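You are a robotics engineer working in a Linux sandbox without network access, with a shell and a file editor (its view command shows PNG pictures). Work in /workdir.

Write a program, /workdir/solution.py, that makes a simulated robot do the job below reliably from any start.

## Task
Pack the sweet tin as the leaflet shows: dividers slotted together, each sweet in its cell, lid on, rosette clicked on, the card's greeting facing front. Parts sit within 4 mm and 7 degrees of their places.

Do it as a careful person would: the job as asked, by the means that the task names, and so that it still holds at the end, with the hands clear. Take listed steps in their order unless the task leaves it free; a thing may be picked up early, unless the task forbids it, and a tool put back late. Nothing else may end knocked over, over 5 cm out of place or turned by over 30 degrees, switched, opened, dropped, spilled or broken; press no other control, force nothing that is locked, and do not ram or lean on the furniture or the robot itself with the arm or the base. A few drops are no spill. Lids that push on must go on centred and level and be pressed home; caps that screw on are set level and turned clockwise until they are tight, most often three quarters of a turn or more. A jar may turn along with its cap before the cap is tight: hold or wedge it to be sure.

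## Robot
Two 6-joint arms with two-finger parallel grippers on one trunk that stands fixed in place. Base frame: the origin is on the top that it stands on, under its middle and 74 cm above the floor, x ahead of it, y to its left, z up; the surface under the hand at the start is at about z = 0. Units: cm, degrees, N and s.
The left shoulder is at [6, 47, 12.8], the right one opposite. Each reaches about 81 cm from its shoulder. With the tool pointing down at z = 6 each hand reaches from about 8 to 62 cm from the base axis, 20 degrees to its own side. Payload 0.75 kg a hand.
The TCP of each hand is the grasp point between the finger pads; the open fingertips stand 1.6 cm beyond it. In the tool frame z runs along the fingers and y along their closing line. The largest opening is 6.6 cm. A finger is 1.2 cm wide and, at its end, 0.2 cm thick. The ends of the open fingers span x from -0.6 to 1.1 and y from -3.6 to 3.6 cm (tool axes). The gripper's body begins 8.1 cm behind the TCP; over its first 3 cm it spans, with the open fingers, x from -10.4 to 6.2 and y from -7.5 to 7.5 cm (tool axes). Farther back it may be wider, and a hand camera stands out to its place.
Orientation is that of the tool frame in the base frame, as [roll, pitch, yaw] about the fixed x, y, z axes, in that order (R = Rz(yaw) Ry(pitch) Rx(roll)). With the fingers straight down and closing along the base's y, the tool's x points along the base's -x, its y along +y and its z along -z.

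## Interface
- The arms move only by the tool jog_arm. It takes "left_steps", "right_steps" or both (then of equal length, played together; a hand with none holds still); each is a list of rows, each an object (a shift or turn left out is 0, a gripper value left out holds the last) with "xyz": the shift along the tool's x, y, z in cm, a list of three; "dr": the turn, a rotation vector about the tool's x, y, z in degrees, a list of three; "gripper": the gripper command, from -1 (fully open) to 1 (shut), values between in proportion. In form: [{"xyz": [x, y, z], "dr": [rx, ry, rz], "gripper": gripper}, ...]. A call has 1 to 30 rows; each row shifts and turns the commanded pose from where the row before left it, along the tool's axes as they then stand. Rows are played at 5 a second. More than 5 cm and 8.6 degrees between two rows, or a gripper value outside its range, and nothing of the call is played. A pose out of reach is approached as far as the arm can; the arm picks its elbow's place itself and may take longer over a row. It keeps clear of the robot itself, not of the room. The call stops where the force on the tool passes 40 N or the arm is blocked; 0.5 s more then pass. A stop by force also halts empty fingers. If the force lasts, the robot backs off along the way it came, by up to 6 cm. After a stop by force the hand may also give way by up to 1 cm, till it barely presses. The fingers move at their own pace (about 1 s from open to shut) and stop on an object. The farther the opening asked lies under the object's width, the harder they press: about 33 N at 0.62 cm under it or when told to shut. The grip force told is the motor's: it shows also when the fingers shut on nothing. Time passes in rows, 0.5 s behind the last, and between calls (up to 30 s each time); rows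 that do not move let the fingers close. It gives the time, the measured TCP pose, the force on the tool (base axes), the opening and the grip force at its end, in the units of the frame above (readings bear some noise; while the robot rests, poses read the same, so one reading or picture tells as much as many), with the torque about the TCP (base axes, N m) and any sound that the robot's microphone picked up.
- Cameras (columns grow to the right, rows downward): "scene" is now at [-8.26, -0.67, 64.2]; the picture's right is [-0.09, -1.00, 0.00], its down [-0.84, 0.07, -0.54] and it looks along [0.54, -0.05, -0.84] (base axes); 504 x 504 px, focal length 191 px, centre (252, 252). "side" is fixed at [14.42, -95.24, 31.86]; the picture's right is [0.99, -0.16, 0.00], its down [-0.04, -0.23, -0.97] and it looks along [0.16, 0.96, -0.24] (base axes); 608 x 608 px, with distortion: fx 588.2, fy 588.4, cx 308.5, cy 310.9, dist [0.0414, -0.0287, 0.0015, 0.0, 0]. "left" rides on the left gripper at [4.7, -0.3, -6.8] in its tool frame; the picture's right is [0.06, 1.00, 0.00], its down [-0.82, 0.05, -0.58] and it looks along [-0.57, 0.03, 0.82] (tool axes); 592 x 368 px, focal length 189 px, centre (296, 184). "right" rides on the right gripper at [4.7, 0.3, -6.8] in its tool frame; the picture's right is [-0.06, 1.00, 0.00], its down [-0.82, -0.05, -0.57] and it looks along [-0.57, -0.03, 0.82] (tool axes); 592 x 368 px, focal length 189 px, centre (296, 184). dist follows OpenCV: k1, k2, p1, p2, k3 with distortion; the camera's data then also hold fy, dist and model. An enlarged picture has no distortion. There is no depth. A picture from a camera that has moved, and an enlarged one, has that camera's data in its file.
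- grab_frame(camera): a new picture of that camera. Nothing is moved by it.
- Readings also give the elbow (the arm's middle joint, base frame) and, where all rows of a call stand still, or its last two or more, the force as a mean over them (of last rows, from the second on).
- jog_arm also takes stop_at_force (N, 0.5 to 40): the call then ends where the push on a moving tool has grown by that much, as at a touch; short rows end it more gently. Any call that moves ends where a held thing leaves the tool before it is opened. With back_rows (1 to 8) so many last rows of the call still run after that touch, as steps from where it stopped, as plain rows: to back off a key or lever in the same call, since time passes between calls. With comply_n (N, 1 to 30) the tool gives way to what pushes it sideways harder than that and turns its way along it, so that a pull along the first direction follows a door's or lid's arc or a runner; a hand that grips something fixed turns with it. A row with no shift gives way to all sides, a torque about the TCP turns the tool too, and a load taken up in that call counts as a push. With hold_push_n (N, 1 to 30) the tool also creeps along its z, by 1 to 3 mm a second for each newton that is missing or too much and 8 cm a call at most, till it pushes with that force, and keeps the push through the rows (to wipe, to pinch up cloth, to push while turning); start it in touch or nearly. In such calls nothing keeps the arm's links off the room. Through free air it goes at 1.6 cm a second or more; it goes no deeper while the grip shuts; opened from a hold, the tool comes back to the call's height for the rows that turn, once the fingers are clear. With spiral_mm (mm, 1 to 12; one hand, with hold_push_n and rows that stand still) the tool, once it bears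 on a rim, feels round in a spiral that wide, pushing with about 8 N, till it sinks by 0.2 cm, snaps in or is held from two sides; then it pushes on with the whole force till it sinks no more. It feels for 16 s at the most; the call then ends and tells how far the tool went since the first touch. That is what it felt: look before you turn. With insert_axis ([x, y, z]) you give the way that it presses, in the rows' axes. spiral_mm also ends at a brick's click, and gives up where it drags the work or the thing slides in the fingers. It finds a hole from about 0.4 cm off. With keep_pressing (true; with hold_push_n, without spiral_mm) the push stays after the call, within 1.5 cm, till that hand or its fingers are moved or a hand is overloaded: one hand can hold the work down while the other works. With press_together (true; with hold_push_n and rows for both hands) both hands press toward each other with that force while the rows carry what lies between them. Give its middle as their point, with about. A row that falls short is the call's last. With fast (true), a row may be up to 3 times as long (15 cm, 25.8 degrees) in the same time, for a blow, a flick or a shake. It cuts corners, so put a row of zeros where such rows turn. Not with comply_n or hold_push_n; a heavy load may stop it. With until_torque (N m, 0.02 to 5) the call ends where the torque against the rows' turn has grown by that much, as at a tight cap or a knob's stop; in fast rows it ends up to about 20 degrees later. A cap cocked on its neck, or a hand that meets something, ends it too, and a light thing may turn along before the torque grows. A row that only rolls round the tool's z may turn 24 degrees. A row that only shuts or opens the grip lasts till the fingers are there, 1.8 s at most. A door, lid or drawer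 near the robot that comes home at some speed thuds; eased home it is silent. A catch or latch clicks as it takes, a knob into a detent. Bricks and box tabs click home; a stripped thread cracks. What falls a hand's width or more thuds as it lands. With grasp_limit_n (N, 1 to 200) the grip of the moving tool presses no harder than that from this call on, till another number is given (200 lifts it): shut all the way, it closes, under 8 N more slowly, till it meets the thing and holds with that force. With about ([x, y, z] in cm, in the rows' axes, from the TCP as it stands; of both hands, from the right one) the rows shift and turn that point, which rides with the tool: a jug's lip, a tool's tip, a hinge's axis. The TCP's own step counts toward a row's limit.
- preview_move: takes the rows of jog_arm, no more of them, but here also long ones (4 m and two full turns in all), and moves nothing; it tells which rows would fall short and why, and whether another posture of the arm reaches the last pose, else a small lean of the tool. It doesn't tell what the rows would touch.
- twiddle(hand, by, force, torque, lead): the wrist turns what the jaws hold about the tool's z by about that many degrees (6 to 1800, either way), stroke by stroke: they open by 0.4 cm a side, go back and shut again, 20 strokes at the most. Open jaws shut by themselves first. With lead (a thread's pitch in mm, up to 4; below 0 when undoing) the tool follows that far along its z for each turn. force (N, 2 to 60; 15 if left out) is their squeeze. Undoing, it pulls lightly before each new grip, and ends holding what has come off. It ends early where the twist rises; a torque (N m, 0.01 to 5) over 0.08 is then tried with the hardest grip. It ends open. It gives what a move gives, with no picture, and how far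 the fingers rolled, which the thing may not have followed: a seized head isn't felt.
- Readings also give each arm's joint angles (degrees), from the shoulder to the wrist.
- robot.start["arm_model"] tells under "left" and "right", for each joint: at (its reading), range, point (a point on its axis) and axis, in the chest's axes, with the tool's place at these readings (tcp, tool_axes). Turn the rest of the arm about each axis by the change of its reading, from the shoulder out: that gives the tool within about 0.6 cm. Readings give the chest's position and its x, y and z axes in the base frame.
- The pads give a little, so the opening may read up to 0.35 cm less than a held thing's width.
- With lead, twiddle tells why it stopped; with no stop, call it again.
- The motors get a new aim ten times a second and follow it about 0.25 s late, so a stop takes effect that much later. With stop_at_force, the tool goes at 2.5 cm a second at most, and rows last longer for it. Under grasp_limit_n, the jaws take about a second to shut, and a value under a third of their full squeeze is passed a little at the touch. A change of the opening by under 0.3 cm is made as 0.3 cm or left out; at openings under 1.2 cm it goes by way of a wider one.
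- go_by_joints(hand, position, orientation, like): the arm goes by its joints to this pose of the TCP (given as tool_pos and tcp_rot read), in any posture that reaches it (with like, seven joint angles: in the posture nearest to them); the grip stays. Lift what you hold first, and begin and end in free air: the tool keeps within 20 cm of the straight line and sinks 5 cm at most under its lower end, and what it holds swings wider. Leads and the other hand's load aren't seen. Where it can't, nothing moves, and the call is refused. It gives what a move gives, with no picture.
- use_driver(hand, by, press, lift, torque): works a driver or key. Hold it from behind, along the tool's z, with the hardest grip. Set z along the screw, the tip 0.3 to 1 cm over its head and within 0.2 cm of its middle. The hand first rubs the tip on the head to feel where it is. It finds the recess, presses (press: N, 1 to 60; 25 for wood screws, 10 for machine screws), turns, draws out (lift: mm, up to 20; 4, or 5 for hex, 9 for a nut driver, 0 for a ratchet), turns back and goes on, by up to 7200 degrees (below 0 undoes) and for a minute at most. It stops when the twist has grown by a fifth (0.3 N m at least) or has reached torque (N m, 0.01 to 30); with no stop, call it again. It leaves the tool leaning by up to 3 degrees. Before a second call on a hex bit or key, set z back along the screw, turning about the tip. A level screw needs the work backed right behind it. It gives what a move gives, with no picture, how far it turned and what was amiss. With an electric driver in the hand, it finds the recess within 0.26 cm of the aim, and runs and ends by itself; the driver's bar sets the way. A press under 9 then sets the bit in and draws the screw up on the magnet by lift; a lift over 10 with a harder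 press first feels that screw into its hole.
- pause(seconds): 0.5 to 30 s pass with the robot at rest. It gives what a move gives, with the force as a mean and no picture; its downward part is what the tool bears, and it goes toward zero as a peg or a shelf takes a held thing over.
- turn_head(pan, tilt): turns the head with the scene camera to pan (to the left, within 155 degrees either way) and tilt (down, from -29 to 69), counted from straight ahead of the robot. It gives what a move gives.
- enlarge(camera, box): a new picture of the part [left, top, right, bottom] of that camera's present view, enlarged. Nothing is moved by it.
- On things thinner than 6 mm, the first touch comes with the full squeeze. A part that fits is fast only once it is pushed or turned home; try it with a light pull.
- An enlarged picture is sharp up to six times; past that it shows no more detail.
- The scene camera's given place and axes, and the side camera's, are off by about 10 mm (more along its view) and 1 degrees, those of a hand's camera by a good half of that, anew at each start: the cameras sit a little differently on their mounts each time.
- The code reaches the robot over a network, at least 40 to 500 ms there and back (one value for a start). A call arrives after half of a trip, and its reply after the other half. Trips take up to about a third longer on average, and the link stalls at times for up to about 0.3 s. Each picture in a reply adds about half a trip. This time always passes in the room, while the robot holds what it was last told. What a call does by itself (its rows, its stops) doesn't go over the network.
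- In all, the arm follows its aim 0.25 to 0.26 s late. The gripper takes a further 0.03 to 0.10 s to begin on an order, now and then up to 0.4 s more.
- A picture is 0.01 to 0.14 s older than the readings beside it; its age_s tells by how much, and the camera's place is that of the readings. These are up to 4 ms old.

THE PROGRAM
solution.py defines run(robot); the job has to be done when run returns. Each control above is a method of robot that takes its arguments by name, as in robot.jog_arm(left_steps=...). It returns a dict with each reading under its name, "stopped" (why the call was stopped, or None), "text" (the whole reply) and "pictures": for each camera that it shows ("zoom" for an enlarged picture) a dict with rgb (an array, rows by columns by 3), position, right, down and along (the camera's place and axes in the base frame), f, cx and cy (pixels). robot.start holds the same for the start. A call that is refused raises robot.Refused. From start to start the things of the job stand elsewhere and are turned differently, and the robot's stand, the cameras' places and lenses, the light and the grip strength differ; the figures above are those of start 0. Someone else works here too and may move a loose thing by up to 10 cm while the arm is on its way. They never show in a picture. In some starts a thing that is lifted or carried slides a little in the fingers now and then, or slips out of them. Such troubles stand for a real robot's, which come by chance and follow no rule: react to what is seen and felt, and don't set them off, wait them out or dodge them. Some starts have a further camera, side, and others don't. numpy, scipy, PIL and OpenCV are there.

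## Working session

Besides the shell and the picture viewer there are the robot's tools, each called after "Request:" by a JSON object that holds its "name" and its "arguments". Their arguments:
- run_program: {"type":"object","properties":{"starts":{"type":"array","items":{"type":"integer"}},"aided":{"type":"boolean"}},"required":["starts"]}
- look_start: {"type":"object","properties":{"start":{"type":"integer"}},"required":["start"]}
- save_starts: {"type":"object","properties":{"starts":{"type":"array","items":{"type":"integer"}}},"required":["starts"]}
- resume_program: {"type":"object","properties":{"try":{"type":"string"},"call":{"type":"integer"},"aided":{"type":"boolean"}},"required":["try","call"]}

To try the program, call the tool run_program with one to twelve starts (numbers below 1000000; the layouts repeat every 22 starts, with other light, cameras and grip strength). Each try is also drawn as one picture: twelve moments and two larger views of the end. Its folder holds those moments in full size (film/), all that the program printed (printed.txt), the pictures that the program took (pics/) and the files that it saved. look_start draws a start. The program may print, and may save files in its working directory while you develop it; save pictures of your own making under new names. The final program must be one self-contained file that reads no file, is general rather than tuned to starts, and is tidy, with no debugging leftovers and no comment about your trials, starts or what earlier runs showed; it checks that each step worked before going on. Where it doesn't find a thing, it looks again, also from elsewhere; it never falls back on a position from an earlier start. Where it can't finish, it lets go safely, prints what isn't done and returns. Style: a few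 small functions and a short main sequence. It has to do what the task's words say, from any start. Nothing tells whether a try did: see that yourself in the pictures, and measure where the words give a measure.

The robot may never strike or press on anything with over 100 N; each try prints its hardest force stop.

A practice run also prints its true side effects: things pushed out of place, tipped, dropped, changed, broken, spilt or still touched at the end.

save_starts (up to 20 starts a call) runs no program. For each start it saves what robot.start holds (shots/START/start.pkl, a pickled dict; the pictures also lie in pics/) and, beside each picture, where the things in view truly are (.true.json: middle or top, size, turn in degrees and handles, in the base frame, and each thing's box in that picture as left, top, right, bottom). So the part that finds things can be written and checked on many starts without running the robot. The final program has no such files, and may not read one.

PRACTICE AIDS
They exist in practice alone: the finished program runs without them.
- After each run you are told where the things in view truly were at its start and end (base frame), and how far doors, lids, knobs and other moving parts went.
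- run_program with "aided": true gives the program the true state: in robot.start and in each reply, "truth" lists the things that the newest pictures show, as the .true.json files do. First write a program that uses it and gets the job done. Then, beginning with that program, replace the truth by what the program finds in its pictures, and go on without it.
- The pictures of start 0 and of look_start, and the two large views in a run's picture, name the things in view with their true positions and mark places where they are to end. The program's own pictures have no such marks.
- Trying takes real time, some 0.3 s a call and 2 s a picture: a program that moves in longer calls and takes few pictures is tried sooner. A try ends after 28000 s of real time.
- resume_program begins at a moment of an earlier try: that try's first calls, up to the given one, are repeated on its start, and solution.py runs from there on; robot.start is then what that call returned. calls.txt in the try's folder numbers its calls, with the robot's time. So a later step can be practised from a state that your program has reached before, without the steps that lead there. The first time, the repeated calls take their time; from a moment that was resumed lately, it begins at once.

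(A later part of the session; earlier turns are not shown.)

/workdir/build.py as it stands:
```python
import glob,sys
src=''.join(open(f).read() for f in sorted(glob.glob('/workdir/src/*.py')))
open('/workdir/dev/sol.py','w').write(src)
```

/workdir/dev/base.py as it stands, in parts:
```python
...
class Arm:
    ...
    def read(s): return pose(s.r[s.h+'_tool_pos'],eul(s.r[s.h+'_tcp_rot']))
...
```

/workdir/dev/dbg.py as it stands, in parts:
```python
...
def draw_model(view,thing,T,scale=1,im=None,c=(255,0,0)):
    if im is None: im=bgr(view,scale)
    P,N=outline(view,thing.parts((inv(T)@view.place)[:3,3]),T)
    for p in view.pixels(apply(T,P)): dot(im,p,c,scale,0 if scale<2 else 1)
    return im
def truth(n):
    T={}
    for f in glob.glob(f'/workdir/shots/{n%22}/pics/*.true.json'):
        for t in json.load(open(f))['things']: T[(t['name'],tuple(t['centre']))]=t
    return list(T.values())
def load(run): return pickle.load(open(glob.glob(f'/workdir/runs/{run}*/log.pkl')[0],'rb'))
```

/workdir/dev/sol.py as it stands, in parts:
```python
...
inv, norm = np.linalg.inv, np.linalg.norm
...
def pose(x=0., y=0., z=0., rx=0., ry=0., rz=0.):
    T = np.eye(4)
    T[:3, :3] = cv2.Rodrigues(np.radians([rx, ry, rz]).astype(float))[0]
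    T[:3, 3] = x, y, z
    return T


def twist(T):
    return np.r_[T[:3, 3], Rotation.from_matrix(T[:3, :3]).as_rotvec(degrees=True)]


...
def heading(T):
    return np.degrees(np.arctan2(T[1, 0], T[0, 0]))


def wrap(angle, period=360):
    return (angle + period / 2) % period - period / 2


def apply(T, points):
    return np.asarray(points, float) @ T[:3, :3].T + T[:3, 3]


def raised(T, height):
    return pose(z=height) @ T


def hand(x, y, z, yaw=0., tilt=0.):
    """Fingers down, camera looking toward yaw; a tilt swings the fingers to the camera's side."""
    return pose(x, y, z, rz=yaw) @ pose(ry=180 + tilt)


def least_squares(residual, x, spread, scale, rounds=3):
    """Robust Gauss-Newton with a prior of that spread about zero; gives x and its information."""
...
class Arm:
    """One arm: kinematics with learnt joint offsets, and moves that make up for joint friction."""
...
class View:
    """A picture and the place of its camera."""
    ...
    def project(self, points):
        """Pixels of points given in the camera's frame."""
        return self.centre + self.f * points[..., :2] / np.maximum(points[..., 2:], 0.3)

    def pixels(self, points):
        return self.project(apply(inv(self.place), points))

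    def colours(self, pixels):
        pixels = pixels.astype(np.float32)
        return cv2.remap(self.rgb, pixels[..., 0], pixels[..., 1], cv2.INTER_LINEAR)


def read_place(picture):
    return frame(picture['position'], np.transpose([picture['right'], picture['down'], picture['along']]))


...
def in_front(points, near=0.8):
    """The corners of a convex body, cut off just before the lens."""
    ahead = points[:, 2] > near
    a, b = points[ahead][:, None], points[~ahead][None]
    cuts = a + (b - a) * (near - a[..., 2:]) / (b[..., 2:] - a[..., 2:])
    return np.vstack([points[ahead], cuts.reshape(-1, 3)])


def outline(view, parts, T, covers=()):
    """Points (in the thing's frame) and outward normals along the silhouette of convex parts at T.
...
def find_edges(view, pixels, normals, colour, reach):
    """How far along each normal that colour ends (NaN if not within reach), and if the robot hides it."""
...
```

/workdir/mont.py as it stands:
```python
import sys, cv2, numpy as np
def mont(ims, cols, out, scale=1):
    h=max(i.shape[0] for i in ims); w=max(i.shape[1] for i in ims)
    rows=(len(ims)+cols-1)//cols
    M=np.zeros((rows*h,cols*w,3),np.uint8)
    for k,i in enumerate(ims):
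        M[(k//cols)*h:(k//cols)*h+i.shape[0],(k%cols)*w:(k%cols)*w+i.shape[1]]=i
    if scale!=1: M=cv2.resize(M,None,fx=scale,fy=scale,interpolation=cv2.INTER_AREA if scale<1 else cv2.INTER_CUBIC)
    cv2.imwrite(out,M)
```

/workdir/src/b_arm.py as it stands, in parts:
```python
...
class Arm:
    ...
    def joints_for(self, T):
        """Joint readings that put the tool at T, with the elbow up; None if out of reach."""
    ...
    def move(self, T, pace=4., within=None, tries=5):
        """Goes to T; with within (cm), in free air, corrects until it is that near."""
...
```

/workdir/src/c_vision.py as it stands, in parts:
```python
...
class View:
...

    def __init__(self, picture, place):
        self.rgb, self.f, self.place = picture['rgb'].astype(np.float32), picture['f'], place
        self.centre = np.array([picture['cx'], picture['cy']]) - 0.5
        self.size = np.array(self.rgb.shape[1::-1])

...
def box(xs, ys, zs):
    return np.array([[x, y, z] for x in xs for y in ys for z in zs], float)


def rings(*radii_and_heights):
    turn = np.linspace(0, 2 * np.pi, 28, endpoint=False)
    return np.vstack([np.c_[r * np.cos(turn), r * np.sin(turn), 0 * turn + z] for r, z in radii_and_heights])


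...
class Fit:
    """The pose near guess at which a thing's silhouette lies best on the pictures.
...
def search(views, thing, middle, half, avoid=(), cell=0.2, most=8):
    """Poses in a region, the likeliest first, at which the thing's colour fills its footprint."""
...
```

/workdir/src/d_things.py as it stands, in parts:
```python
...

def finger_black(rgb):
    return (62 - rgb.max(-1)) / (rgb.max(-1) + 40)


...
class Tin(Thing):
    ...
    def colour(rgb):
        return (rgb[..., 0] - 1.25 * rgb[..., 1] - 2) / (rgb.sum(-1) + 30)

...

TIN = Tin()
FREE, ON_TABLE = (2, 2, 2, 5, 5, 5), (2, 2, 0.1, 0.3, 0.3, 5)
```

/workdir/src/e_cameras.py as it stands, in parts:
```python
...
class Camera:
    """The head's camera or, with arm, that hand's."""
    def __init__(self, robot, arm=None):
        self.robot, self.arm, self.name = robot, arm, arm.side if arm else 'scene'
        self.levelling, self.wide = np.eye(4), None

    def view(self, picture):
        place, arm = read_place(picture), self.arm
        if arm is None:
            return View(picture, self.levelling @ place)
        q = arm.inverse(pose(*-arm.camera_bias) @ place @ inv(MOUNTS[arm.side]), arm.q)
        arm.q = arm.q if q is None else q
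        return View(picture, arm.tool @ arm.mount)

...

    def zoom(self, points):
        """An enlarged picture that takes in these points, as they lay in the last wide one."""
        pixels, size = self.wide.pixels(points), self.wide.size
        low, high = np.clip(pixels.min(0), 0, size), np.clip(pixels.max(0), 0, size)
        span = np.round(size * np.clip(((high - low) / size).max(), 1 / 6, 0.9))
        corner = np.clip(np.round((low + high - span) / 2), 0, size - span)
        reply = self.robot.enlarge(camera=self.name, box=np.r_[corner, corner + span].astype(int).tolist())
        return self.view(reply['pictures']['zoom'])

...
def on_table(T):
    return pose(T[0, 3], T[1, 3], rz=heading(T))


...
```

View /workdir/v/a.png

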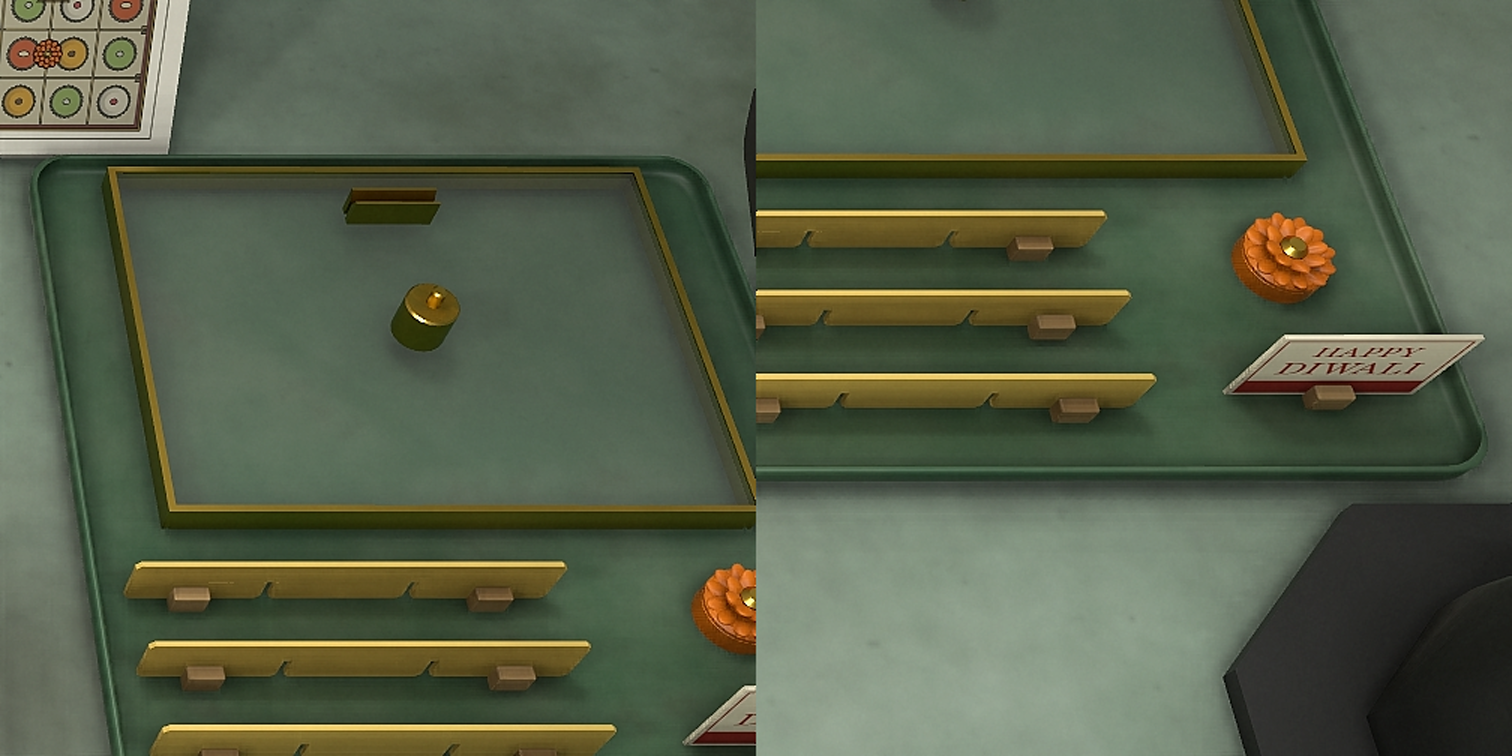

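```bash
cd /workdir
cat > t15.py <<'E'
import sys; sys.path.insert(0,'dev')
from dbg import *
print([(round(s['pictures']['left']['f']),round(s['pictures']['right']['f']),round(s['pictures']['scene']['f'])) for s in [pickle.load(open(f'shots/{n}/start.pkl','rb')) for n in range(22)]])
log=load('011')
for n,k,r,_ in log:
    if n=='grab_frame' and k['camera']=='right':
        p=r['pictures']['right']; v=View(p,read_place(p)); im=v.rgb
        c=v.colours(v.pixels(np.array([[[x,y,0.] for x in (34,35,36) for y in (-9,-8,-7)]])))[0]
        print(int(im.mean()),np.median(c,0),np.median(im[300:360,200:230].reshape(-1,3),0),end=' | ')
E
python t15.py
```

```text
[(189, 189, 191), (189, 189, 198), (189, 189, 205), (189, 189, 210), (189, 189, 203), (189, 189, 220), (189, 189, 205), (189, 189, 212), (189, 189, 208), (189, 189, 253), (189, 189, 207), (189, 189, 237), (189, 189, 207), (189, 189, 215), (189, 189, 228), (189, 189, 240), (189, 189, 212), (189, 189, 206), (189, 189, 188), (189, 189, 236), (189, 189, 233), (189, 189, 231)]
92 [249.09 231.49 198.06] [215. 205. 185.] | 94 [243.53 226.5  195.92] [208. 200. 180.] | 90 [237.83 223.02 190.96] [ 97. 102.  67.] | 94 [128.91 137.44 115.6 ] [82. 87. 76.] | 92 [117.92 125.68 103.92] [77. 82. 70.] | 88 [123.26 131.26 110.86] [46. 50. 42.] | 104 [117.53  51.36  42.07] [159. 148. 123.] | 91 [122.59 131.11 110.5 ] [62. 75. 51.] | 88 [143.05 150.04 129.11] [161. 170. 147.] | 91 [31.69 32.97 28.17] [117. 126. 108.] | 84 [22.38 21.88 15.26] [102. 111.  96.] | 76 [0. 0. 0.] [107. 116. 101.] | 74 [0. 0. 0.] [119. 128. 112.] | 77 [0. 0. 0.] [103. 112.  97.] | 78 [142.69 151.09 128.83] [203. 195. 174.] | 65 [19.   19.72 15.21] [ 96. 106.  90.] | 77 [0. 0. 0.] [111. 119. 104.] | 68 [0. 0. 0.] [111. 119. 104.] | 77 [0. 0. 0.] [107. 117.  98.]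 | 79 [22.41 23.   19.77] [116. 125. 109.] | 83 [0. 0. 0.] [117. 125. 110.] | 
```

```bash
cd /workdir; python - <<'E'
s=open('src/e_cameras.py').read()
s=s.replace("self.levelling, self.wide = np.eye(4), None","self.levelling, self.gains, self.wide = np.eye(4), np.ones(3), None")
s=s.replace("View(picture, self.levelling @ place)","View(picture, self.levelling @ place, self.gains)").replace("View(picture, arm.tool @ arm.mount)","View(picture, arm.tool @ arm.mount, self.gains)")
s=s.replace("""    def zoom(self, points):""","""    def balance(self, view, tin):
        \"\"\"Sets the colour gains by the cream floor of the empty tin.\"\"\"
        floor = apply(tin, box(np.arange(-8, 8, 0.5), np.arange(-5, 5, 0.5), [TIN.floor]))
        rgb = view.colours(view.pixels(floor[None]))[0] / self.gains
        rgb = rgb[(rgb.min(1) > 90) & (rgb.max(1) < 248)]
        if len(rgb) > 30:
            self.gains = np.array([1.01, 1, 0.895]) / np.median(rgb / rgb[:, 1:2], 0)

    def zoom(self, points):""")
open('src/e_cameras.py','w').write(s)
s=open('src/c_vision.py').read()
s=s.replace("""    def __init__(self, picture, place):
        self.rgb, self.f, self.place = picture['rgb'].astype(np.float32), picture['f'], place""","""    def __init__(self, picture, place, gains=1.):
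        self.rgb, self.f, self.place = (picture['rgb'] * gains).astype(np.float32), picture['f'], place""")
open('src/c_vision.py','w').write(s)
s=open('src/d_things.py').read()
s=s.replace("""        return (rgb[..., 0] - 1.25 * rgb[..., 1] - 2) / (rgb.sum(-1) + 30)""","""        return blend(rgb, (1, -1.1, 0), (1, 0, -1.4))""")
s=s.replace("""def finger_black""",'''def blend(rgb, *mixes):
    """A score that is above zero for a colour where all these mixes of red, green and blue are."""
    return ((rgb @ np.transpose(mixes).astype(np.float32)).min(-1) - 2) / (rgb.sum(-1) + 30)


def finger_black''')
s=s.replace("(2, 2, 0.1, 0.3, 0.3, 5)","(2, 2, 0, 0, 0, 5)")
open('src/d_things.py','w').write(s)
E
python build.py; cat >> dev/dbg.py <<'E'
def scene_views(n):
    log=load(f'007_start{n}'); P=[list(r['pictures'].values())[0] for k,_,r,_ in log if k in('grab_frame','enlarge')]
    S=Camera(None); V=[S.view(p) for p in P]
    c=search(V[:1],TIN,(30,0),(22,25),cell=.3); S.balance(V[0],c[0]); V=[S.view(p) for p in P]
    f=Fit(V[1:],TIN,c[0],FREE,1.5); S.levelling=on_table(f.pose)@inv(f.pose)
    return [S.view(p) for p in P],on_table(f.pose),f
E
cat > t16.py <<'E'
import sys; sys.path.insert(0,'dev')
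from dbg import *
from collections import defaultdict
C=defaultdict(list)
for n in (2,3,8,9,13,18):
    V,tin,f=scene_views(n); T=truth(n); tt=[t for t in T if 'tin' in t['name']][0]
    G=tin@inv(pose(*tt['centre'][:2],rz=heading(tin)+wrap(tt['yaw']-heading(tin),180)))
    print(n,twist(f.pose),f.quality)
    def samp(name,P):
        P=apply(G,P)[None]; c=sum(v.colours(v.pixels(P)) for v in V[1:])[0]; C[name].append(c[c.sum(1)>30])
    for t in T:
        x,y,z=t['centre']
        if 'tin' in t['name']: samp('tinfloor',box(x+np.arange(-3,3,.5),y+np.arange(-5,5,.5),[.2]))
        elif 'div' in t['name']: samp('div',apply(pose(x,y,rz=t['yaw']),box(np.arange(-2,2,.2)+.05,[0],[1.4,1.8])))
        else: samp(t['name'],rings((.9,z+1.3),(1.2,z+1.1))+[x,y,0])
    sx,sy=np.array([t['centre'][:2] for t in T if 'short' in t['name']]).min(0)-[20.3,-28]
    samp('rosette',rings((.9,1.5),(1.2,1.3))+[26.3+sx,-43+sy,0]); samp('gtray',box(np.arange(18,30,.5)+sx,[-38+sy],[.4])); samp('lid',box(np.arange(33,44,.5)+sx,[-26+sy,-38+sy],[1.3]))
    samp('table',box(np.arange(8,28,1),np.arange(-10,8,1)+sy,[0])); samp('btray',box(np.arange(20,40,.5)+sx,[11.9+sy],[.4]))
    samp('robot',box(np.arange(0,8,.5),np.arange(40,46,.5),[2]))
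for k,c in C.items():
    c=np.vstack(c); print('%15s'%k,'G',np.percentile(c[:,1],[5,50,95]).round(),'R/G',np.percentile(c[:,0]/c[:,1],[5,50,95]),'B/G',np.percentile(c[:,2]/c[:,1],[5,50,95]))
E
python t16.py
```

```text
2 [43.95 -5.55  1.32 -0.29 -0.46 90.38] 0.8567493112947658
3 [40.7   1.42 -0.12  0.56 -0.59  2.26] 0.8494897959183674
8 [41.95 -0.02  0.41  0.08  1.33 88.82] 0.9146666666666666
9 [37.87 -3.24  2.15 -0.61 -0.71 91.14] 0.8823529411764706
13 [41.5   6.02 -0.48  0.71 -0.11 87.67] 0.8786279683377308
18 [42.59 -0.56  1.08 -0.88 -0.43 89.25] 0.9058171745152355
       tinfloor G [189. 209. 220.] R/G [1.   1.01 1.01] B/G [0.89 0.89 0.9 ]
            div G [ 73.  86. 116.] R/G [1.1  1.14 1.17] B/G [0.42 0.46 0.53]
   carrot barfi G [50. 69. 88.] R/G [1.83 2.55 3.07] B/G [0.37 0.48 0.82]
     pista peda G [148. 170. 196.] R/G [0.79 0.81 0.83] B/G [0.49 0.53 0.59]
 coconut laddoo G [ 67. 209. 233.] R/G [0.85 0.98 0.99] B/G [0.93 0.95 1.21]
   besan laddoo G [ 67. 146. 180.] R/G [0.83 1.29 1.35] B/G [0.21 0.37 1.3 ]
        rosette G [ 52.  87. 116.] R/G [1.52 1.8  2.11] B/G [0.1  0.36 0.55]
          gtray G [69. 81. 90.] R/G [0.7  0.73 0.76] B/G [0.75 0.77 0.8 ]
            lid G [ 83.  95. 110.] R/G [0.77 0.8  0.82] B/G [0.84 0.85 0.87]
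          table G [115. 137. 149.] R/G [0.85 0.87 0.9 ] B/G [0.89 0.91 0.93]
          btray G [65. 74. 87.] R/G [0.77 0.81 0.86] B/G [1.21 1.3  1.37]
          robot G [18. 25. 50.] R/G [0.84 0.92 0.98] B/G [0.89 0.95 1.02]
```

```bash
cd /workdir; python - <<'E'
s=open('src/d_things.py').read()
s=s[:s.index("TIN = Tin()")]+'''class Divider(Thing):
    height, rest_height, map_height = 2.4, TRAY, 2.

    def __init__(self, name, length):
        self.name, self.extent = name, (length, 0.2)

    @staticmethod
    def colour(rgb):
        return blend(rgb, (0, 0.66, -1), (1, -0.92, 0), (-1, 1.7, 0))

    def parts(self, eye):
        x = self.extent[0] / 2
        return [np.vstack([box([-x, x], [-0.1, 0.1], [0.2, 2.2]), box([0.2 - x, x - 0.2], [-0.1, 0.1], [0, 2.4])])]

    def footprint(self, points):
        beyond, beside = abs(points[..., 0]) - self.extent[0] / 2, abs(points[..., 1])
        return ((beyond < 0) & (beside < 0.25),
                (beyond < 0) & (abs(beside - 1.75) < 0.15) | (abs(beyond - 1.4) < 0.6) & (beside < 1.5))


class Lid(Thing):
    name, rest_height, map_height = 'lid', TRAY, 1.3
    extent, rim, bar, plate, knob, pin, slot = (23.4, 17.9), 1., 0.35, 0.9, 2.6, 3.4, 6.1

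    @staticmethod
    def colour(rgb):
        return blend(rgb, (0, 0.62, -1), (-1, 1.7, 0))

    def parts(self, eye):
        (x, y), bars = np.divide(self.extent, 2), []
        for s in (-1, 1):
            inner_x, inner_y = s * (x - self.bar), s * (y - self.bar)
            bars += [np.vstack([box([s * x], [-y, y], [0, self.rim]), box([inner_x], [-y, y], [self.plate, self.rim])]),
                     np.vstack([box([-x, x], [s * y], [0, self.rim]), box([-x, x], [inner_y], [self.plate, self.rim])])]
        return bars + [rings((1.1, self.plate), (1.1, self.knob - 0.1), (1., self.knob)),
                       rings((0.3, self.knob), (0.3, self.pin - 0.1), (0.2, self.pin)),
                       box([-1.8, 1.8], [self.slot - 0.45, self.slot + 0.45], [self.plate, 2.05])]


class Round(Thing):
    """A thing turned about its upright axis, given by pairs of radius and height."""

    def __init__(self, name, profile, mixes, hidden_below=-1.):
        self.name, self.profile, self.mixes, self.hidden_below = name, np.array(profile), mixes, hidden_below
        self.extent, self.height = (2 * self.profile[:, 0].max(),) * 2, self.profile[-1, 1]
        self.rest_height, self.map_height = TRAY, 0.8 * self.height

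    def colour(self, rgb):
        return blend(rgb, *self.mixes)

    def parts(self, eye):
        return [rings(*self.profile)]

    def shows(self, points):
        return points[:, 2] > self.hidden_below

    def footprint(self, points):
        beyond = norm(points[..., :2], axis=-1) - self.extent[0] / 2
        return beyond < -0.2, abs(beyond - 1.1) < 0.4


class Card(Thing):
    name, extent, height, rest_height, map_height = 'card', (7., 0.2), 4.3, TRAY, 4.

    @staticmethod
    def colour(rgb):
        return blend(rgb, (1, -0.93, 0), (0.1, -0.72, 1))

    def parts(self, eye):
        return [box(*np.outer(self.extent, [-0.5, 0.5]), [0, self.height])]

    def footprint(self, points):
        beyond, beside = abs(points[..., 0]) - self.extent[0] / 2, abs(points[..., 1])
        return (beyond < 0) & (beside < 0.3), abs(np.maximum(beyond, beside - 1.3) - 1.6) < 0.4


BALL = [(1.7 * np.cos(a), 1.7 + 1.6 * np.sin(a)) for a in np.radians(np.arange(-15, 90, 15))] + [(0.1, 3.3)]
DRUM = [(1.65, 1.2), (1.65, 2.8), (1.55, 3.05), (1.3, 3.2)]
SWEETS = {'R': Round('carrot barfi', DRUM, [(1, -1.7, 0), (0, 0.85, -1)], 1.6),
          'Y': Round('besan laddoo', BALL, [(1, -1.05, 0), (-1, 1.7, 0), (0, 0.62, -1)], 1.6),
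          'G': Round('pista peda', DRUM, [(-1, 0.98, 0), (0, 0.68, -1)], 1.6),
          'W': Round('coconut laddoo', BALL, [(1, -0.91, 0), (0, 1.1, -1), (-0.75, 0, 1)], 1.6)}
ROSETTE = Round('rosette', [(1.6, 0), (1.65, 0.9), (0.5, 1.5)], [(1, -1.15, 0), (0, 0.7, -1)])
TIN, LID, CARD = Tin(), Lid(), Card()
LONG, SHORT = Divider('long divider', 21.8), Divider('short divider', 16.3)
FREE, ON_TABLE = (2, 2, 2, 5, 5, 5), (2, 2, 0, 0, 0, 5)
'''
s=s.replace("def blend(","TRAY = 0.4\n\n\ndef blend(")
open('src/d_things.py','w').write(s)
E
python build.py; cat >> dev/dbg.py <<'E'
def sdf(view,parts,T,px):
    out=[]
    for p in parts:
        c=in_front(apply(inv(view.place)@T,p))
        if len(c)<3: continue
        a=view.project(c); a=a[cv2.convexHull(a.astype(np.float32),returnPoints=False)[:,0]]
        d=np.roll(a,-1,0)-a; n=d[:,::-1]*[1,-1]/(norm(d,axis=1)[:,None]+1e-9)
        out.append((px@n.T-(a*n).sum(1)).max(1))
    return np.min(out,0)
def shape_fit(groups,make,p0,spread,rounds=4,slack=.6,ps=.3):
    """groups: list of [views, pose]"""
    p0=np.array(p0,float); p=p0.copy(); n=len(p); T0=[g[1] for g in groups]; X=np.zeros((len(groups),6))
    for it in range(rounds):
        th=make(*p); data=[]; fits=[]
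        for g,(V,T) in enumerate(groups):
            T=T0[g]@pose(*X[g]); f=Fit(V,th,T,np.zeros(6),slack); fits.append(f)
            for v in V:
                P,N=outline(v,th.parts((inv(T)@v.place)[:3,3]),T); u=th.shows(P); P,N=P[u],N[u]
                if len(P)==0: continue
                px=v.pixels(apply(T,P)); off,_=find_edges(v,px,N,th.colour,max(3,int(slack/2**it*v.f/norm((inv(T)@v.place)[:3,3])))); ok=np.isfinite(off)
                data.append((g,v,(px+N*off[:,None])[ok]))
        def fun(z):
            th=make(*(p0+z[:n])); return np.concatenate([sdf(v,th.parts((inv(T0[g])@v.place)[:3,3]),T0[g]@pose(*z[n+6*g:n+6*g+6]),px) for g,v,px in data])
        z,A=least_squares(fun,np.r_[p-p0,X.ravel()],np.r_[np.ones(n)*ps,np.tile(np.maximum(spread,1e-3),len(groups))],max(1.5,8/2**it),4)
        p=p0+z[:n]; X=z[n:].reshape(-1,6); r=fun(z)
    print('shape',np.round(p,3).tolist(),len(r),(abs(r)<1.5).mean().round(2),r[abs(r)<1.5].std().round(2))
    return make(*p),[T@pose(*x) for T,x in zip(T0,X)]
E
cat > t17.py <<'E'
import sys; sys.path.insert(0,'dev')
from dbg import *
tin,Ls=pickle.load(open('runs/011_start7/shots_left.pkl','rb')); _,Rs=pickle.load(open('runs/011_start7/shots_right.pkl','rb'))
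for out in (Ls,Rs):
    v=out[0][0]
for out,g in ((Ls,[1,1,1]),(Rs,[.96,1,1.03])):
    for a in out:
        for v in a: v.rgb*=np.float32(g)
def mk(L,W,rim,bar,plate,knob,pin,slot):
    l=Lid(); l.extent=(L,W); l.rim,l.bar,l.plate,l.knob,l.pin,l.slot=rim,bar,plate,knob,pin,slot; return l
G=[[list(Rs[k]),pose(40.8,-32.87,.4,rz=-90)] for k in (2,3,4,5,6)]
G=[[V,Fit(V[:1],LID,T,(.2,.2,.1,.3,.3,1),1).pose] for V,T in G]
lid,T=shape_fit(G,mk,[23.4,17.9,1,.35,.9,2.6,3.4,6.1],np.array([.1,.1,.1,.2,.2,.3])/2)
print([twist(t) for t in T])
ims=[draw_model(G[k][0][j],lid,T[k]) for k,j in ((0,0),(1,1),(3,1),(4,1))]
ros,T=shape_fit([[list(Rs[k]),pose(27.69,-42.8,.4)] for k in (7,8,9)],lambda a,b,c,d,e:Round('r',[(a,0),(a,b),(c,d),(.5,e)],ROSETTE.mixes),[1.6,.8,1.65,1.,1.5],np.array([.1,.1,.002,0,0,0]),ps=.2)
print([twist(t)[:3] for t in T])
ims+=[draw_model(Rs[8][1],ros,T[1])]
def mc(w,t,h):
    c=Card(); c.extent=(w,t); c.height=h; return c
V=[v for k in (7,8,10,11) for v in Rs[k]]
card,T=shape_fit([[V,pose(22.4,-42.75,.4,rz=-90)]],mc,[7,.2,4.3],np.array([.1,.1,.002,.5,0,.5]))
print(twist(T[0])); ims+=[draw_model(Rs[11][1],card,T[0])]
mont(ims,3,'v/a.png',.88)
E
python t17.py
```

```text
shape [23.919, 18.387, 0.581, 0.517, 0.704, 2.529, 3.333, 6.168] 3273 0.79 0.54
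[array([ 40.85, -32.92,   0.5 ,  -0.3 ,  -0.6 , -89.67]), array([ 40.82, -32.99,   0.5 ,  -0.91,  -0.9 , -89.7 ]), array([ 40.76, -33.03,   0.35,   1.36,  -0.55, -88.87]), array([ 40.66, -33.13,   0.51,  -0.83,  -0.74, -89.78]), array([ 40.75, -32.79,   0.7 ,  -0.33,  -0.34, -89.64])]
shape [1.585, 1.024, 1.565, 1.222, 1.5] 608 0.7 0.5
[array([ 27.59, -42.77,   0.4 ]), array([ 27.76, -42.58,   0.4 ]), array([ 27.54, -42.83,   0.4 ])]
shape [7.146, 0.262, 4.204] 874 0.81 0.62
[ 22.54 -42.82   0.4    0.55  -0.55 -89.31]
```

View /workdir/v/a.png

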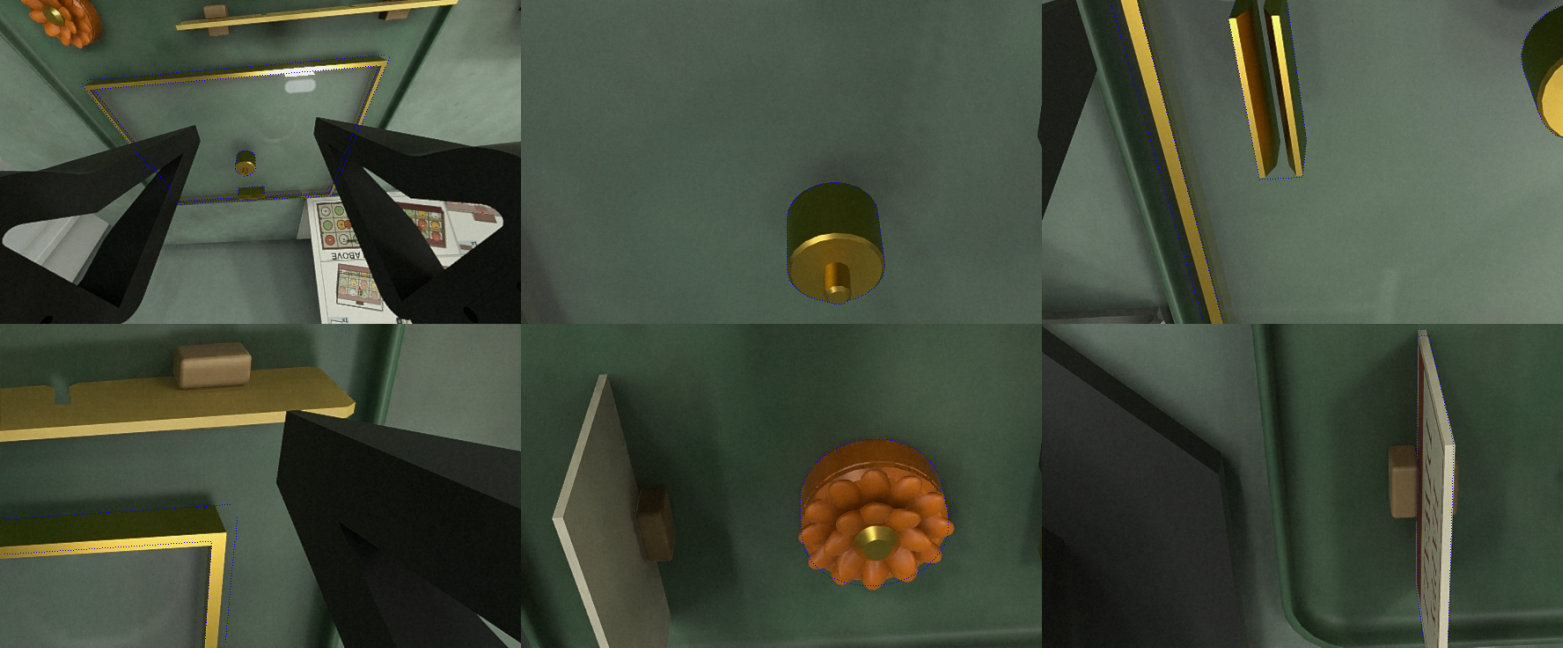

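```bash
cd /workdir; cat > t18.py <<'E'
exec(open('t17.py').read().split("G=[[list")[0])
G=[[list(Rs[k]),pose(40.8,-32.87,.4,rz=-90)] for k in (2,3,4,5,6)]
p0=[23.6,18.1,1.25,.3,1.1,2.7,3.5,6.1]
Vs=[]
for n in (9,13,3):
    V,tin,f=scene_views(n); c=search(V[:1],LID,(38,-28),(15,15),cell=.3); G.append([V[1:],c[0] if heading(c[0])<0 else c[0]@pose(rz=180)])
F=[Fit(V,mk(*p0),T,(.5,.5,.3,.5,.5,2),1.) for V,T in G]; print([round(f.quality,2) for f in F])
G=[[V,f.pose] for (V,T),f in zip(G,F)]
def mk2(L,W,rim,bar,plate,knob,pin,slot,base,sb,st,sw):
    l=mk(L,W,rim,bar,plate,knob,pin,slot); old=l.parts
    l.parts=lambda eye:old(eye)[:4]+[rings((1.1,base),(1.1,knob-.1),(1.,knob)),old(eye)[5],np.vstack([box([-1.8,1.8],[slot-sw,slot+sw],[sb,st])])]
    return l
lid,T=shape_fit(G,mk2,p0+[1,1,2.1,.45],np.array([.1,.1,.1,.2,.2,.3]),slack=.4)
print([twist(t) for t in T])
ims=[draw_model(G[k][0][j],lid,T[k]) for k,j in ((1,0),(3,1),(4,1))]
# sweets
for key,ball in (('R',0),('G',0),('Y',1),('W',1)):
    th=SWEETS[key]; G=[]
    for n in (9,13,3,8):
        V,tin,f=scene_views(n); T=truth(n); tt=[t for t in T if 'tin' in t['name']][0]
        H=tin@inv(pose(*tt['centre'][:2],rz=heading(tin)+wrap(tt['yaw']-heading(tin),180)))
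        for t in T:
            if t['name']==th.name and len(G)<6:
                g=H@pose(*t['centre'][:2],t['foot_top_z'][0]); G.append([V[1:],Fit(V[1:],th,g,(1,1,0,0,0,0)).pose]); sz=t['size']
    if ball: make=lambda r,c,h:Round('',[(r*np.cos(a),c+h*np.sin(a)) for a in np.radians(np.arange(-15,90,15))],th.mixes,1.7); p=[1.7,1.7,1.6]
    else: make=lambda r,a,b,h:Round('',[(r,1.2),(r,a),(b,h)],th.mixes,1.7); p=[1.65,2.8,1.4,3.15]
    s,T=shape_fit(G,make,p,np.array([.2,.2,0,0,0,0]),slack=.3,ps=.05); print(key,sz)
    v=[v for v in G[0][0] if (abs(v.pixels(T[0][:3,3])-252)<240).all()][0]; u=v.pixels(apply(T[0],[0,0,1.6])).astype(int)*4
    ims.append(draw_model(v,s,T[0],4)[max(0,u[1]-150):u[1]+150,max(0,u[0]-150):u[0]+146])
ims=ims[:3]+[np.hstack([cv2.resize(i,(296,300)) for i in ims[k:k+2]]) for k in (3,5)]
mont(ims,3,'v/a.png',.88)
E
python t18.py
```

```text
[np.float64(0.66), np.float64(0.5), np.float64(0.46), np.float64(0.62), np.float64(0.89), np.float64(0.84), np.float64(0.27), np.float64(0.84)]
shape [23.853, 18.367, 0.58, 0.328, 1.151, 2.618, 3.397, 6.242, 0.75, 0.558, 1.914, 0.437] 4681 0.85 0.53
[array([ 40.87, -32.91,   0.38,  -0.61,   0.45, -89.55]), array([ 40.83, -33.11,   0.26,   0.61,   0.16, -89.37]), array([ 40.73, -32.98,   0.42,   0.38,  -1.44, -89.75]), array([ 40.6 , -33.11,   0.57,  -0.54,   4.17, -88.48]), array([ 40.8 , -32.9 ,   0.43,  -0.82,   0.95, -89.31]), array([ 40.14, -34.11,   0.38,   1.71,  -0.86, -89.06]), array([ 23.4 , -22.22,   1.54,   0.74,   1.81, -89.31]), array([ 44.67, -28.56,   0.16,   1.75,  -1.12, -89.83])]
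shape [1.661, 2.814, 1.403, 3.148] 148 0.99 0.19
R [3.8, 3.8, 3.3]
shape [1.643, 2.816, 1.403, 3.15] 134 0.97 0.33
G [3.8, 3.8, 3.3]
shape [1.713, 1.697, 1.59] 105 1.0 0.16
Y [3.8, 3.8, 3.3]
shape [1.725, 1.695, 1.593] 99 1.0 0.2
W [3.8, 3.8, 3.3]
```

View /workdir/v/a.png

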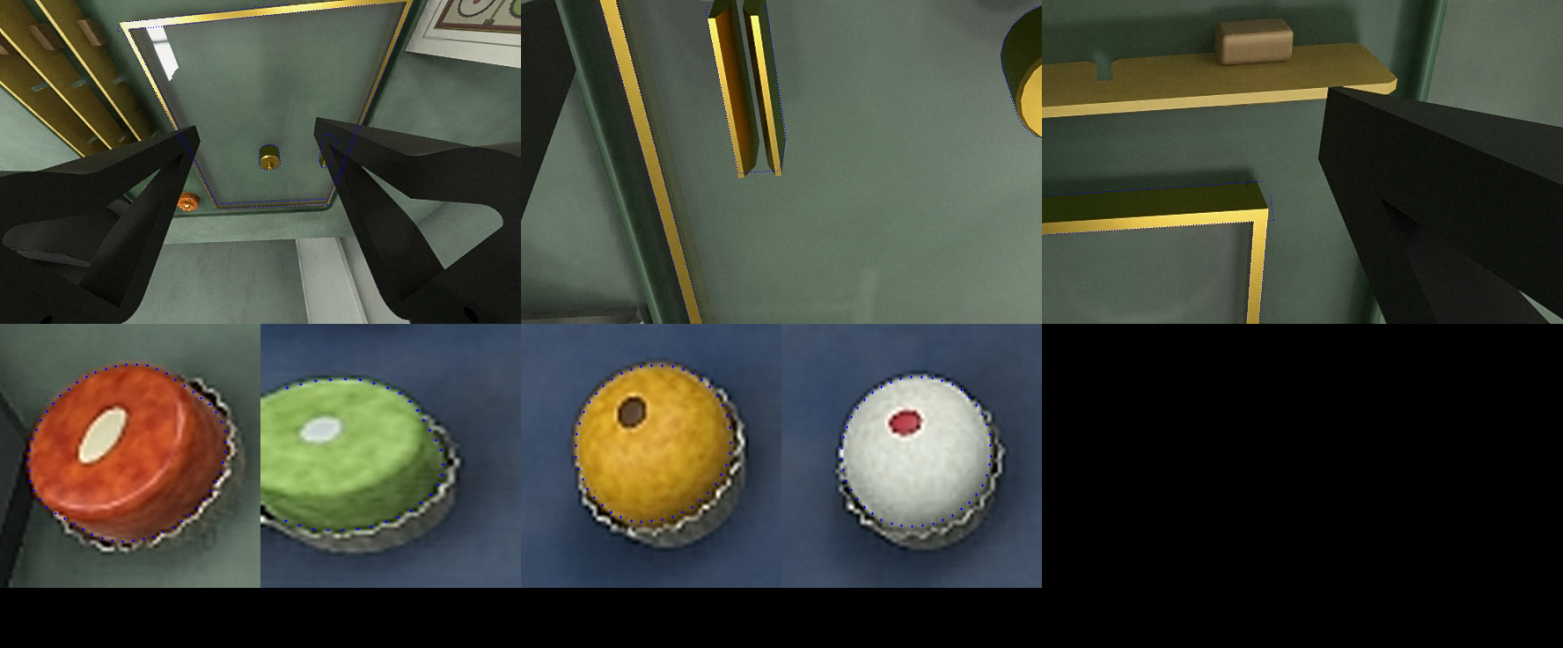

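```bash
cd /workdir; python - <<'E'
s=open('src/d_things.py').read()
a=s.index("            inner_x, inner_y"); b=s.index("        return bars + [")
s=s[:a]+"""            bars += [box([s * x, s * (x - self.bar)], [-y, y], [self.rim * (s * eye[0] < x), self.rim]),
                     box([-x, x], [s * y, s * (y - self.bar)], [self.rim * (s * eye[1] < y), self.rim])]
"""+s[b:]
open('src/d_things.py','w').write(s)
s=open('t18.py').read()
s=s[:s.index('# sweets')].replace("(9,13,3)","(9,8,3,2)")+"mont(ims,3,'v/a.png',.88)"
open('t18.py','w').write(s)
E
python build.py; python t18.py
```

```text
[np.float64(0.62), np.float64(0.6), np.float64(0.49), np.float64(0.54), np.float64(0.9), np.float64(0.9), np.float64(0.18), np.float64(0.86), np.float64(0.88)]
shape [23.559, 18.1, 1.257, 0.332, 1.1, 2.973, 3.771, 6.189, 1.134, 1.399, 1.689, 0.545] 5193 0.88 0.4
[array([ 40.83, -32.92,   0.05,  -0.83,  -0.11, -89.7 ]), array([ 40.82, -33.02,   0.04,  -0.84,  -0.83, -89.63]), array([ 40.72, -33.01,  -0.05,  -1.04,   0.32, -89.51]), array([ 40.55, -33.54,   1.12,  -2.06,  11.7 , -86.39]), array([ 40.9 , -32.83,   0.08,  -0.55,   0.09, -89.58]), array([ 40.32, -34.25,  -0.32,  -0.41,   0.18, -89.93]), array([ 24.26, -27.79,   0.98,   2.67,  -1.32, -87.71]), array([ 44.71, -28.56,  -0.34,  -0.44,   0.15, -90.51]), array([ 45.17, -33.99,  -0.35,  -0.41,   0.03, -89.43])]
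```

```bash
cd /workdir
cat > dev/exp.py <<'E'
from dbg import *
def main(robot):
    L=Arm(robot,'left'); R=Arm(robot,'right')
    def prev(A,T):
        rows=[];C=A.command
        for W in (raised(T,8),T):
            p=twist(inv(C)@W); C=W; rows.append({'xyz':p[:3].tolist(),'dr':p[3:].tolist()})
        r=robot.preview_move(**{A.side+'_steps':rows}); return r
    L.move(hand(16,30,16,-60))
    seen=set()
    for r_ in (12.5,14,16):
        for tilt in (-10,0,10,20):
            o=[]
            for rel in (0,45,90,135):
                b=-58; T=hand(6+r_*np.cos(np.radians(b)),47+r_*np.sin(np.radians(b)),3.0,b+rel,tilt)
                r=prev(L,T); t=r['text']
                if len(seen)<3 and t[:25] not in seen: seen.add(t[:25]); print(r.keys(),t[:500])
                o.append((L.joints_for(T) is not None,t[:70].replace('\n',' ')))
            print(r_,tilt,o)
    R.move(hand(24,-38,16,90))
    for yaw in (90,-90): print(prev(R,hand(21,-43,4.5,yaw))['text'][:200])
E
```

```text
(no output)
```

Request:
{"name": "run_program", "arguments": {"starts": [14]}}

```text
start 14: the program ran to its end; ended at 18 s after 52 calls; force stops 0; side effects: none; picture: runs/012_start14/film.png
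truly, at the start (base frame, cm): sweet tin middle [40.5, 0.9, 2.3], turned -96.0 degrees; long divider middle [47.8, 30.5, 1.6], turned -90.0 degrees; long divider middle [51.3, 30.5, 1.6], turned -90.0 degrees; short divider middle [25.3, -23.0, 1.6], turned -90.0 degrees; short divider middle [28.7, -23.0, 1.6], turned -90.0 degrees; short divider middle [32.1, -23.0, 1.6], turned -90.0 degrees; carrot barfi middle [26.8, 41.0, 2.1], turned -90.0 degrees; pista peda middle [16.4, 28.0, 1.7], turned 22.0 degrees; coconut laddoo middle [26.8, 20.0, 2.1], turned 98.0 degrees; carrot barfi middle [33.8, 41.0, 2.1], turned -168.0 degrees; besan laddoo middle [26.8, 34.0, 2.1], turned -43.0 degrees; carrot barfi middle [40.8, 41.0, 2.1], turned 51.0 degrees; besan laddoo middle [33.1, 28.6, 2.1], turned 72.0 degrees; pista peda middle [12.8, 36.1, 1.7], turned 122.0 degrees; coconut laddoo middle [33.8, 20.0, 2.1], turned 4.0 degrees; besan laddoo middle [40.8, 34.0, 2.1], turned 98.0 degrees
truly, at the end (base frame, cm): sweet tin middle [40.5, 0.9, 2.3], turned -96.0 degrees; long divider middle [47.8, 30.5, 1.6], turned -90.0 degrees; long divider middle [51.3, 30.5, 1.6], turned -90.0 degrees; short divider middle [25.3, -23.0, 1.6], turned -90.0 degrees; short divider middle [28.7, -23.0, 1.6], turned -90.0 degrees; short divider middle [32.1, -23.0, 1.6], turned -90.0 degrees; carrot barfi middle [26.8, 41.0, 2.1], turned -90.0 degrees; pista peda middle [16.4, 28.0, 1.7], turned 22.0 degrees; coconut laddoo middle [26.8, 20.0, 2.1], turned 98.0 degrees; carrot barfi middle [33.8, 41.0, 2.1], turned -168.0 degrees; besan laddoo middle [26.8, 34.0, 2.1], turned -43.0 degrees; carrot barfi middle [40.8, 41.0, 2.1], turned 51.0 degrees; besan laddoo middle [33.1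, 28.6, 2.1], turned 72.0 degrees; pista peda middle [12.8, 36.1, 1.7], turned 122.0 degrees; coconut laddoo middle [33.8, 20.0, 2.1], turned 4.0 degrees; besan laddoo middle [40.8, 34.0, 2.1], turned 98.0 degrees
ll short: row 2 (row 2: the arm would meet the robot')]
dict_keys(['stopped', 'text', 'every row is in reach', 'pictures']) every row is in reach
14 0 [(True, 'every row is in reach'), (True, 'left hand would fall short: row 2 (row 2: the arm would meet the robot'), (True, 'left hand would fall short: row 2 (row 2: the arm would meet the robot'), (True, 'left hand would fall short: row 2 (row 2: the arm would meet the robot')]
14 10 [(True, 'every row is in reach'), (True, 'left hand would fall short: row 2 (row 2: the arm would meet the robot'), (True, 'left hand would fall short: row 2 (row 2: the arm would meet the robot'), (True, 'left hand would fall short: row 2 (row 2: the arm would meet the robot')]
14 20 [(True, 'every row is in reach'), (True, 'left hand would fall short: row 2 (row 2: the arm would meet the robot'), (True, 'left hand would fall short: row 2 (row 2: the arm would meet the robot'), (True, 'left hand would fall short: row 2 (row 2: the arm would meet the robot')]
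16 -10 [(True, 'every row is in reach'), (True, 'left hand would fall short: row 2 (row 2: the arm would meet the robot'), (True, 'left hand would fall short: row 2 (row 2: the arm would meet the robot'), (True, 'every row is in reach')]
16 0 [(True, 'every row is in reach'), (True, 'left hand would fall short: row 2 (row 2: the arm would meet the robot'), (True, 'left hand would fall short: row 2 (row 2: the arm would meet the robot'), (True, 'left hand would fall short: row 2 (row 2: the arm would meet the robot')]
16 10 [(True, 'every row is in reach'), (True, 'left hand would fall short: row 2 (row 2: the arm would meet the robot'), (True, 'left hand would fall short: row 2 (row 2: the arm would meet the robot'), (True, 'left hand would fall short: row 2 (row 2: the arm would meet the robot')]
16 20 [(True, 'every row is in reach'), (True, 'left hand would fall short: row 2 (row 2: the arm would meet the robot'), (True, 'left hand would fall short: row 2 (row 2: the arm would meet the robot'), (True, 'left hand would fall short: row 2 (row 2: the arm would meet the robot')]
right hand would fall short: row 2 (row 2: the arm would meet the robot's body; short by 4.4 cm and 0.0 degrees; no clear posture reaches the last pose from here; it does with the tool turned by [-21.
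right hand would fall short: row 2 (row 2: the arm would meet the robot's body; short by 4.2 cm and 0.0 degrees; no clear posture reaches the last pose from here; it does with the tool turned by [0.0,
```

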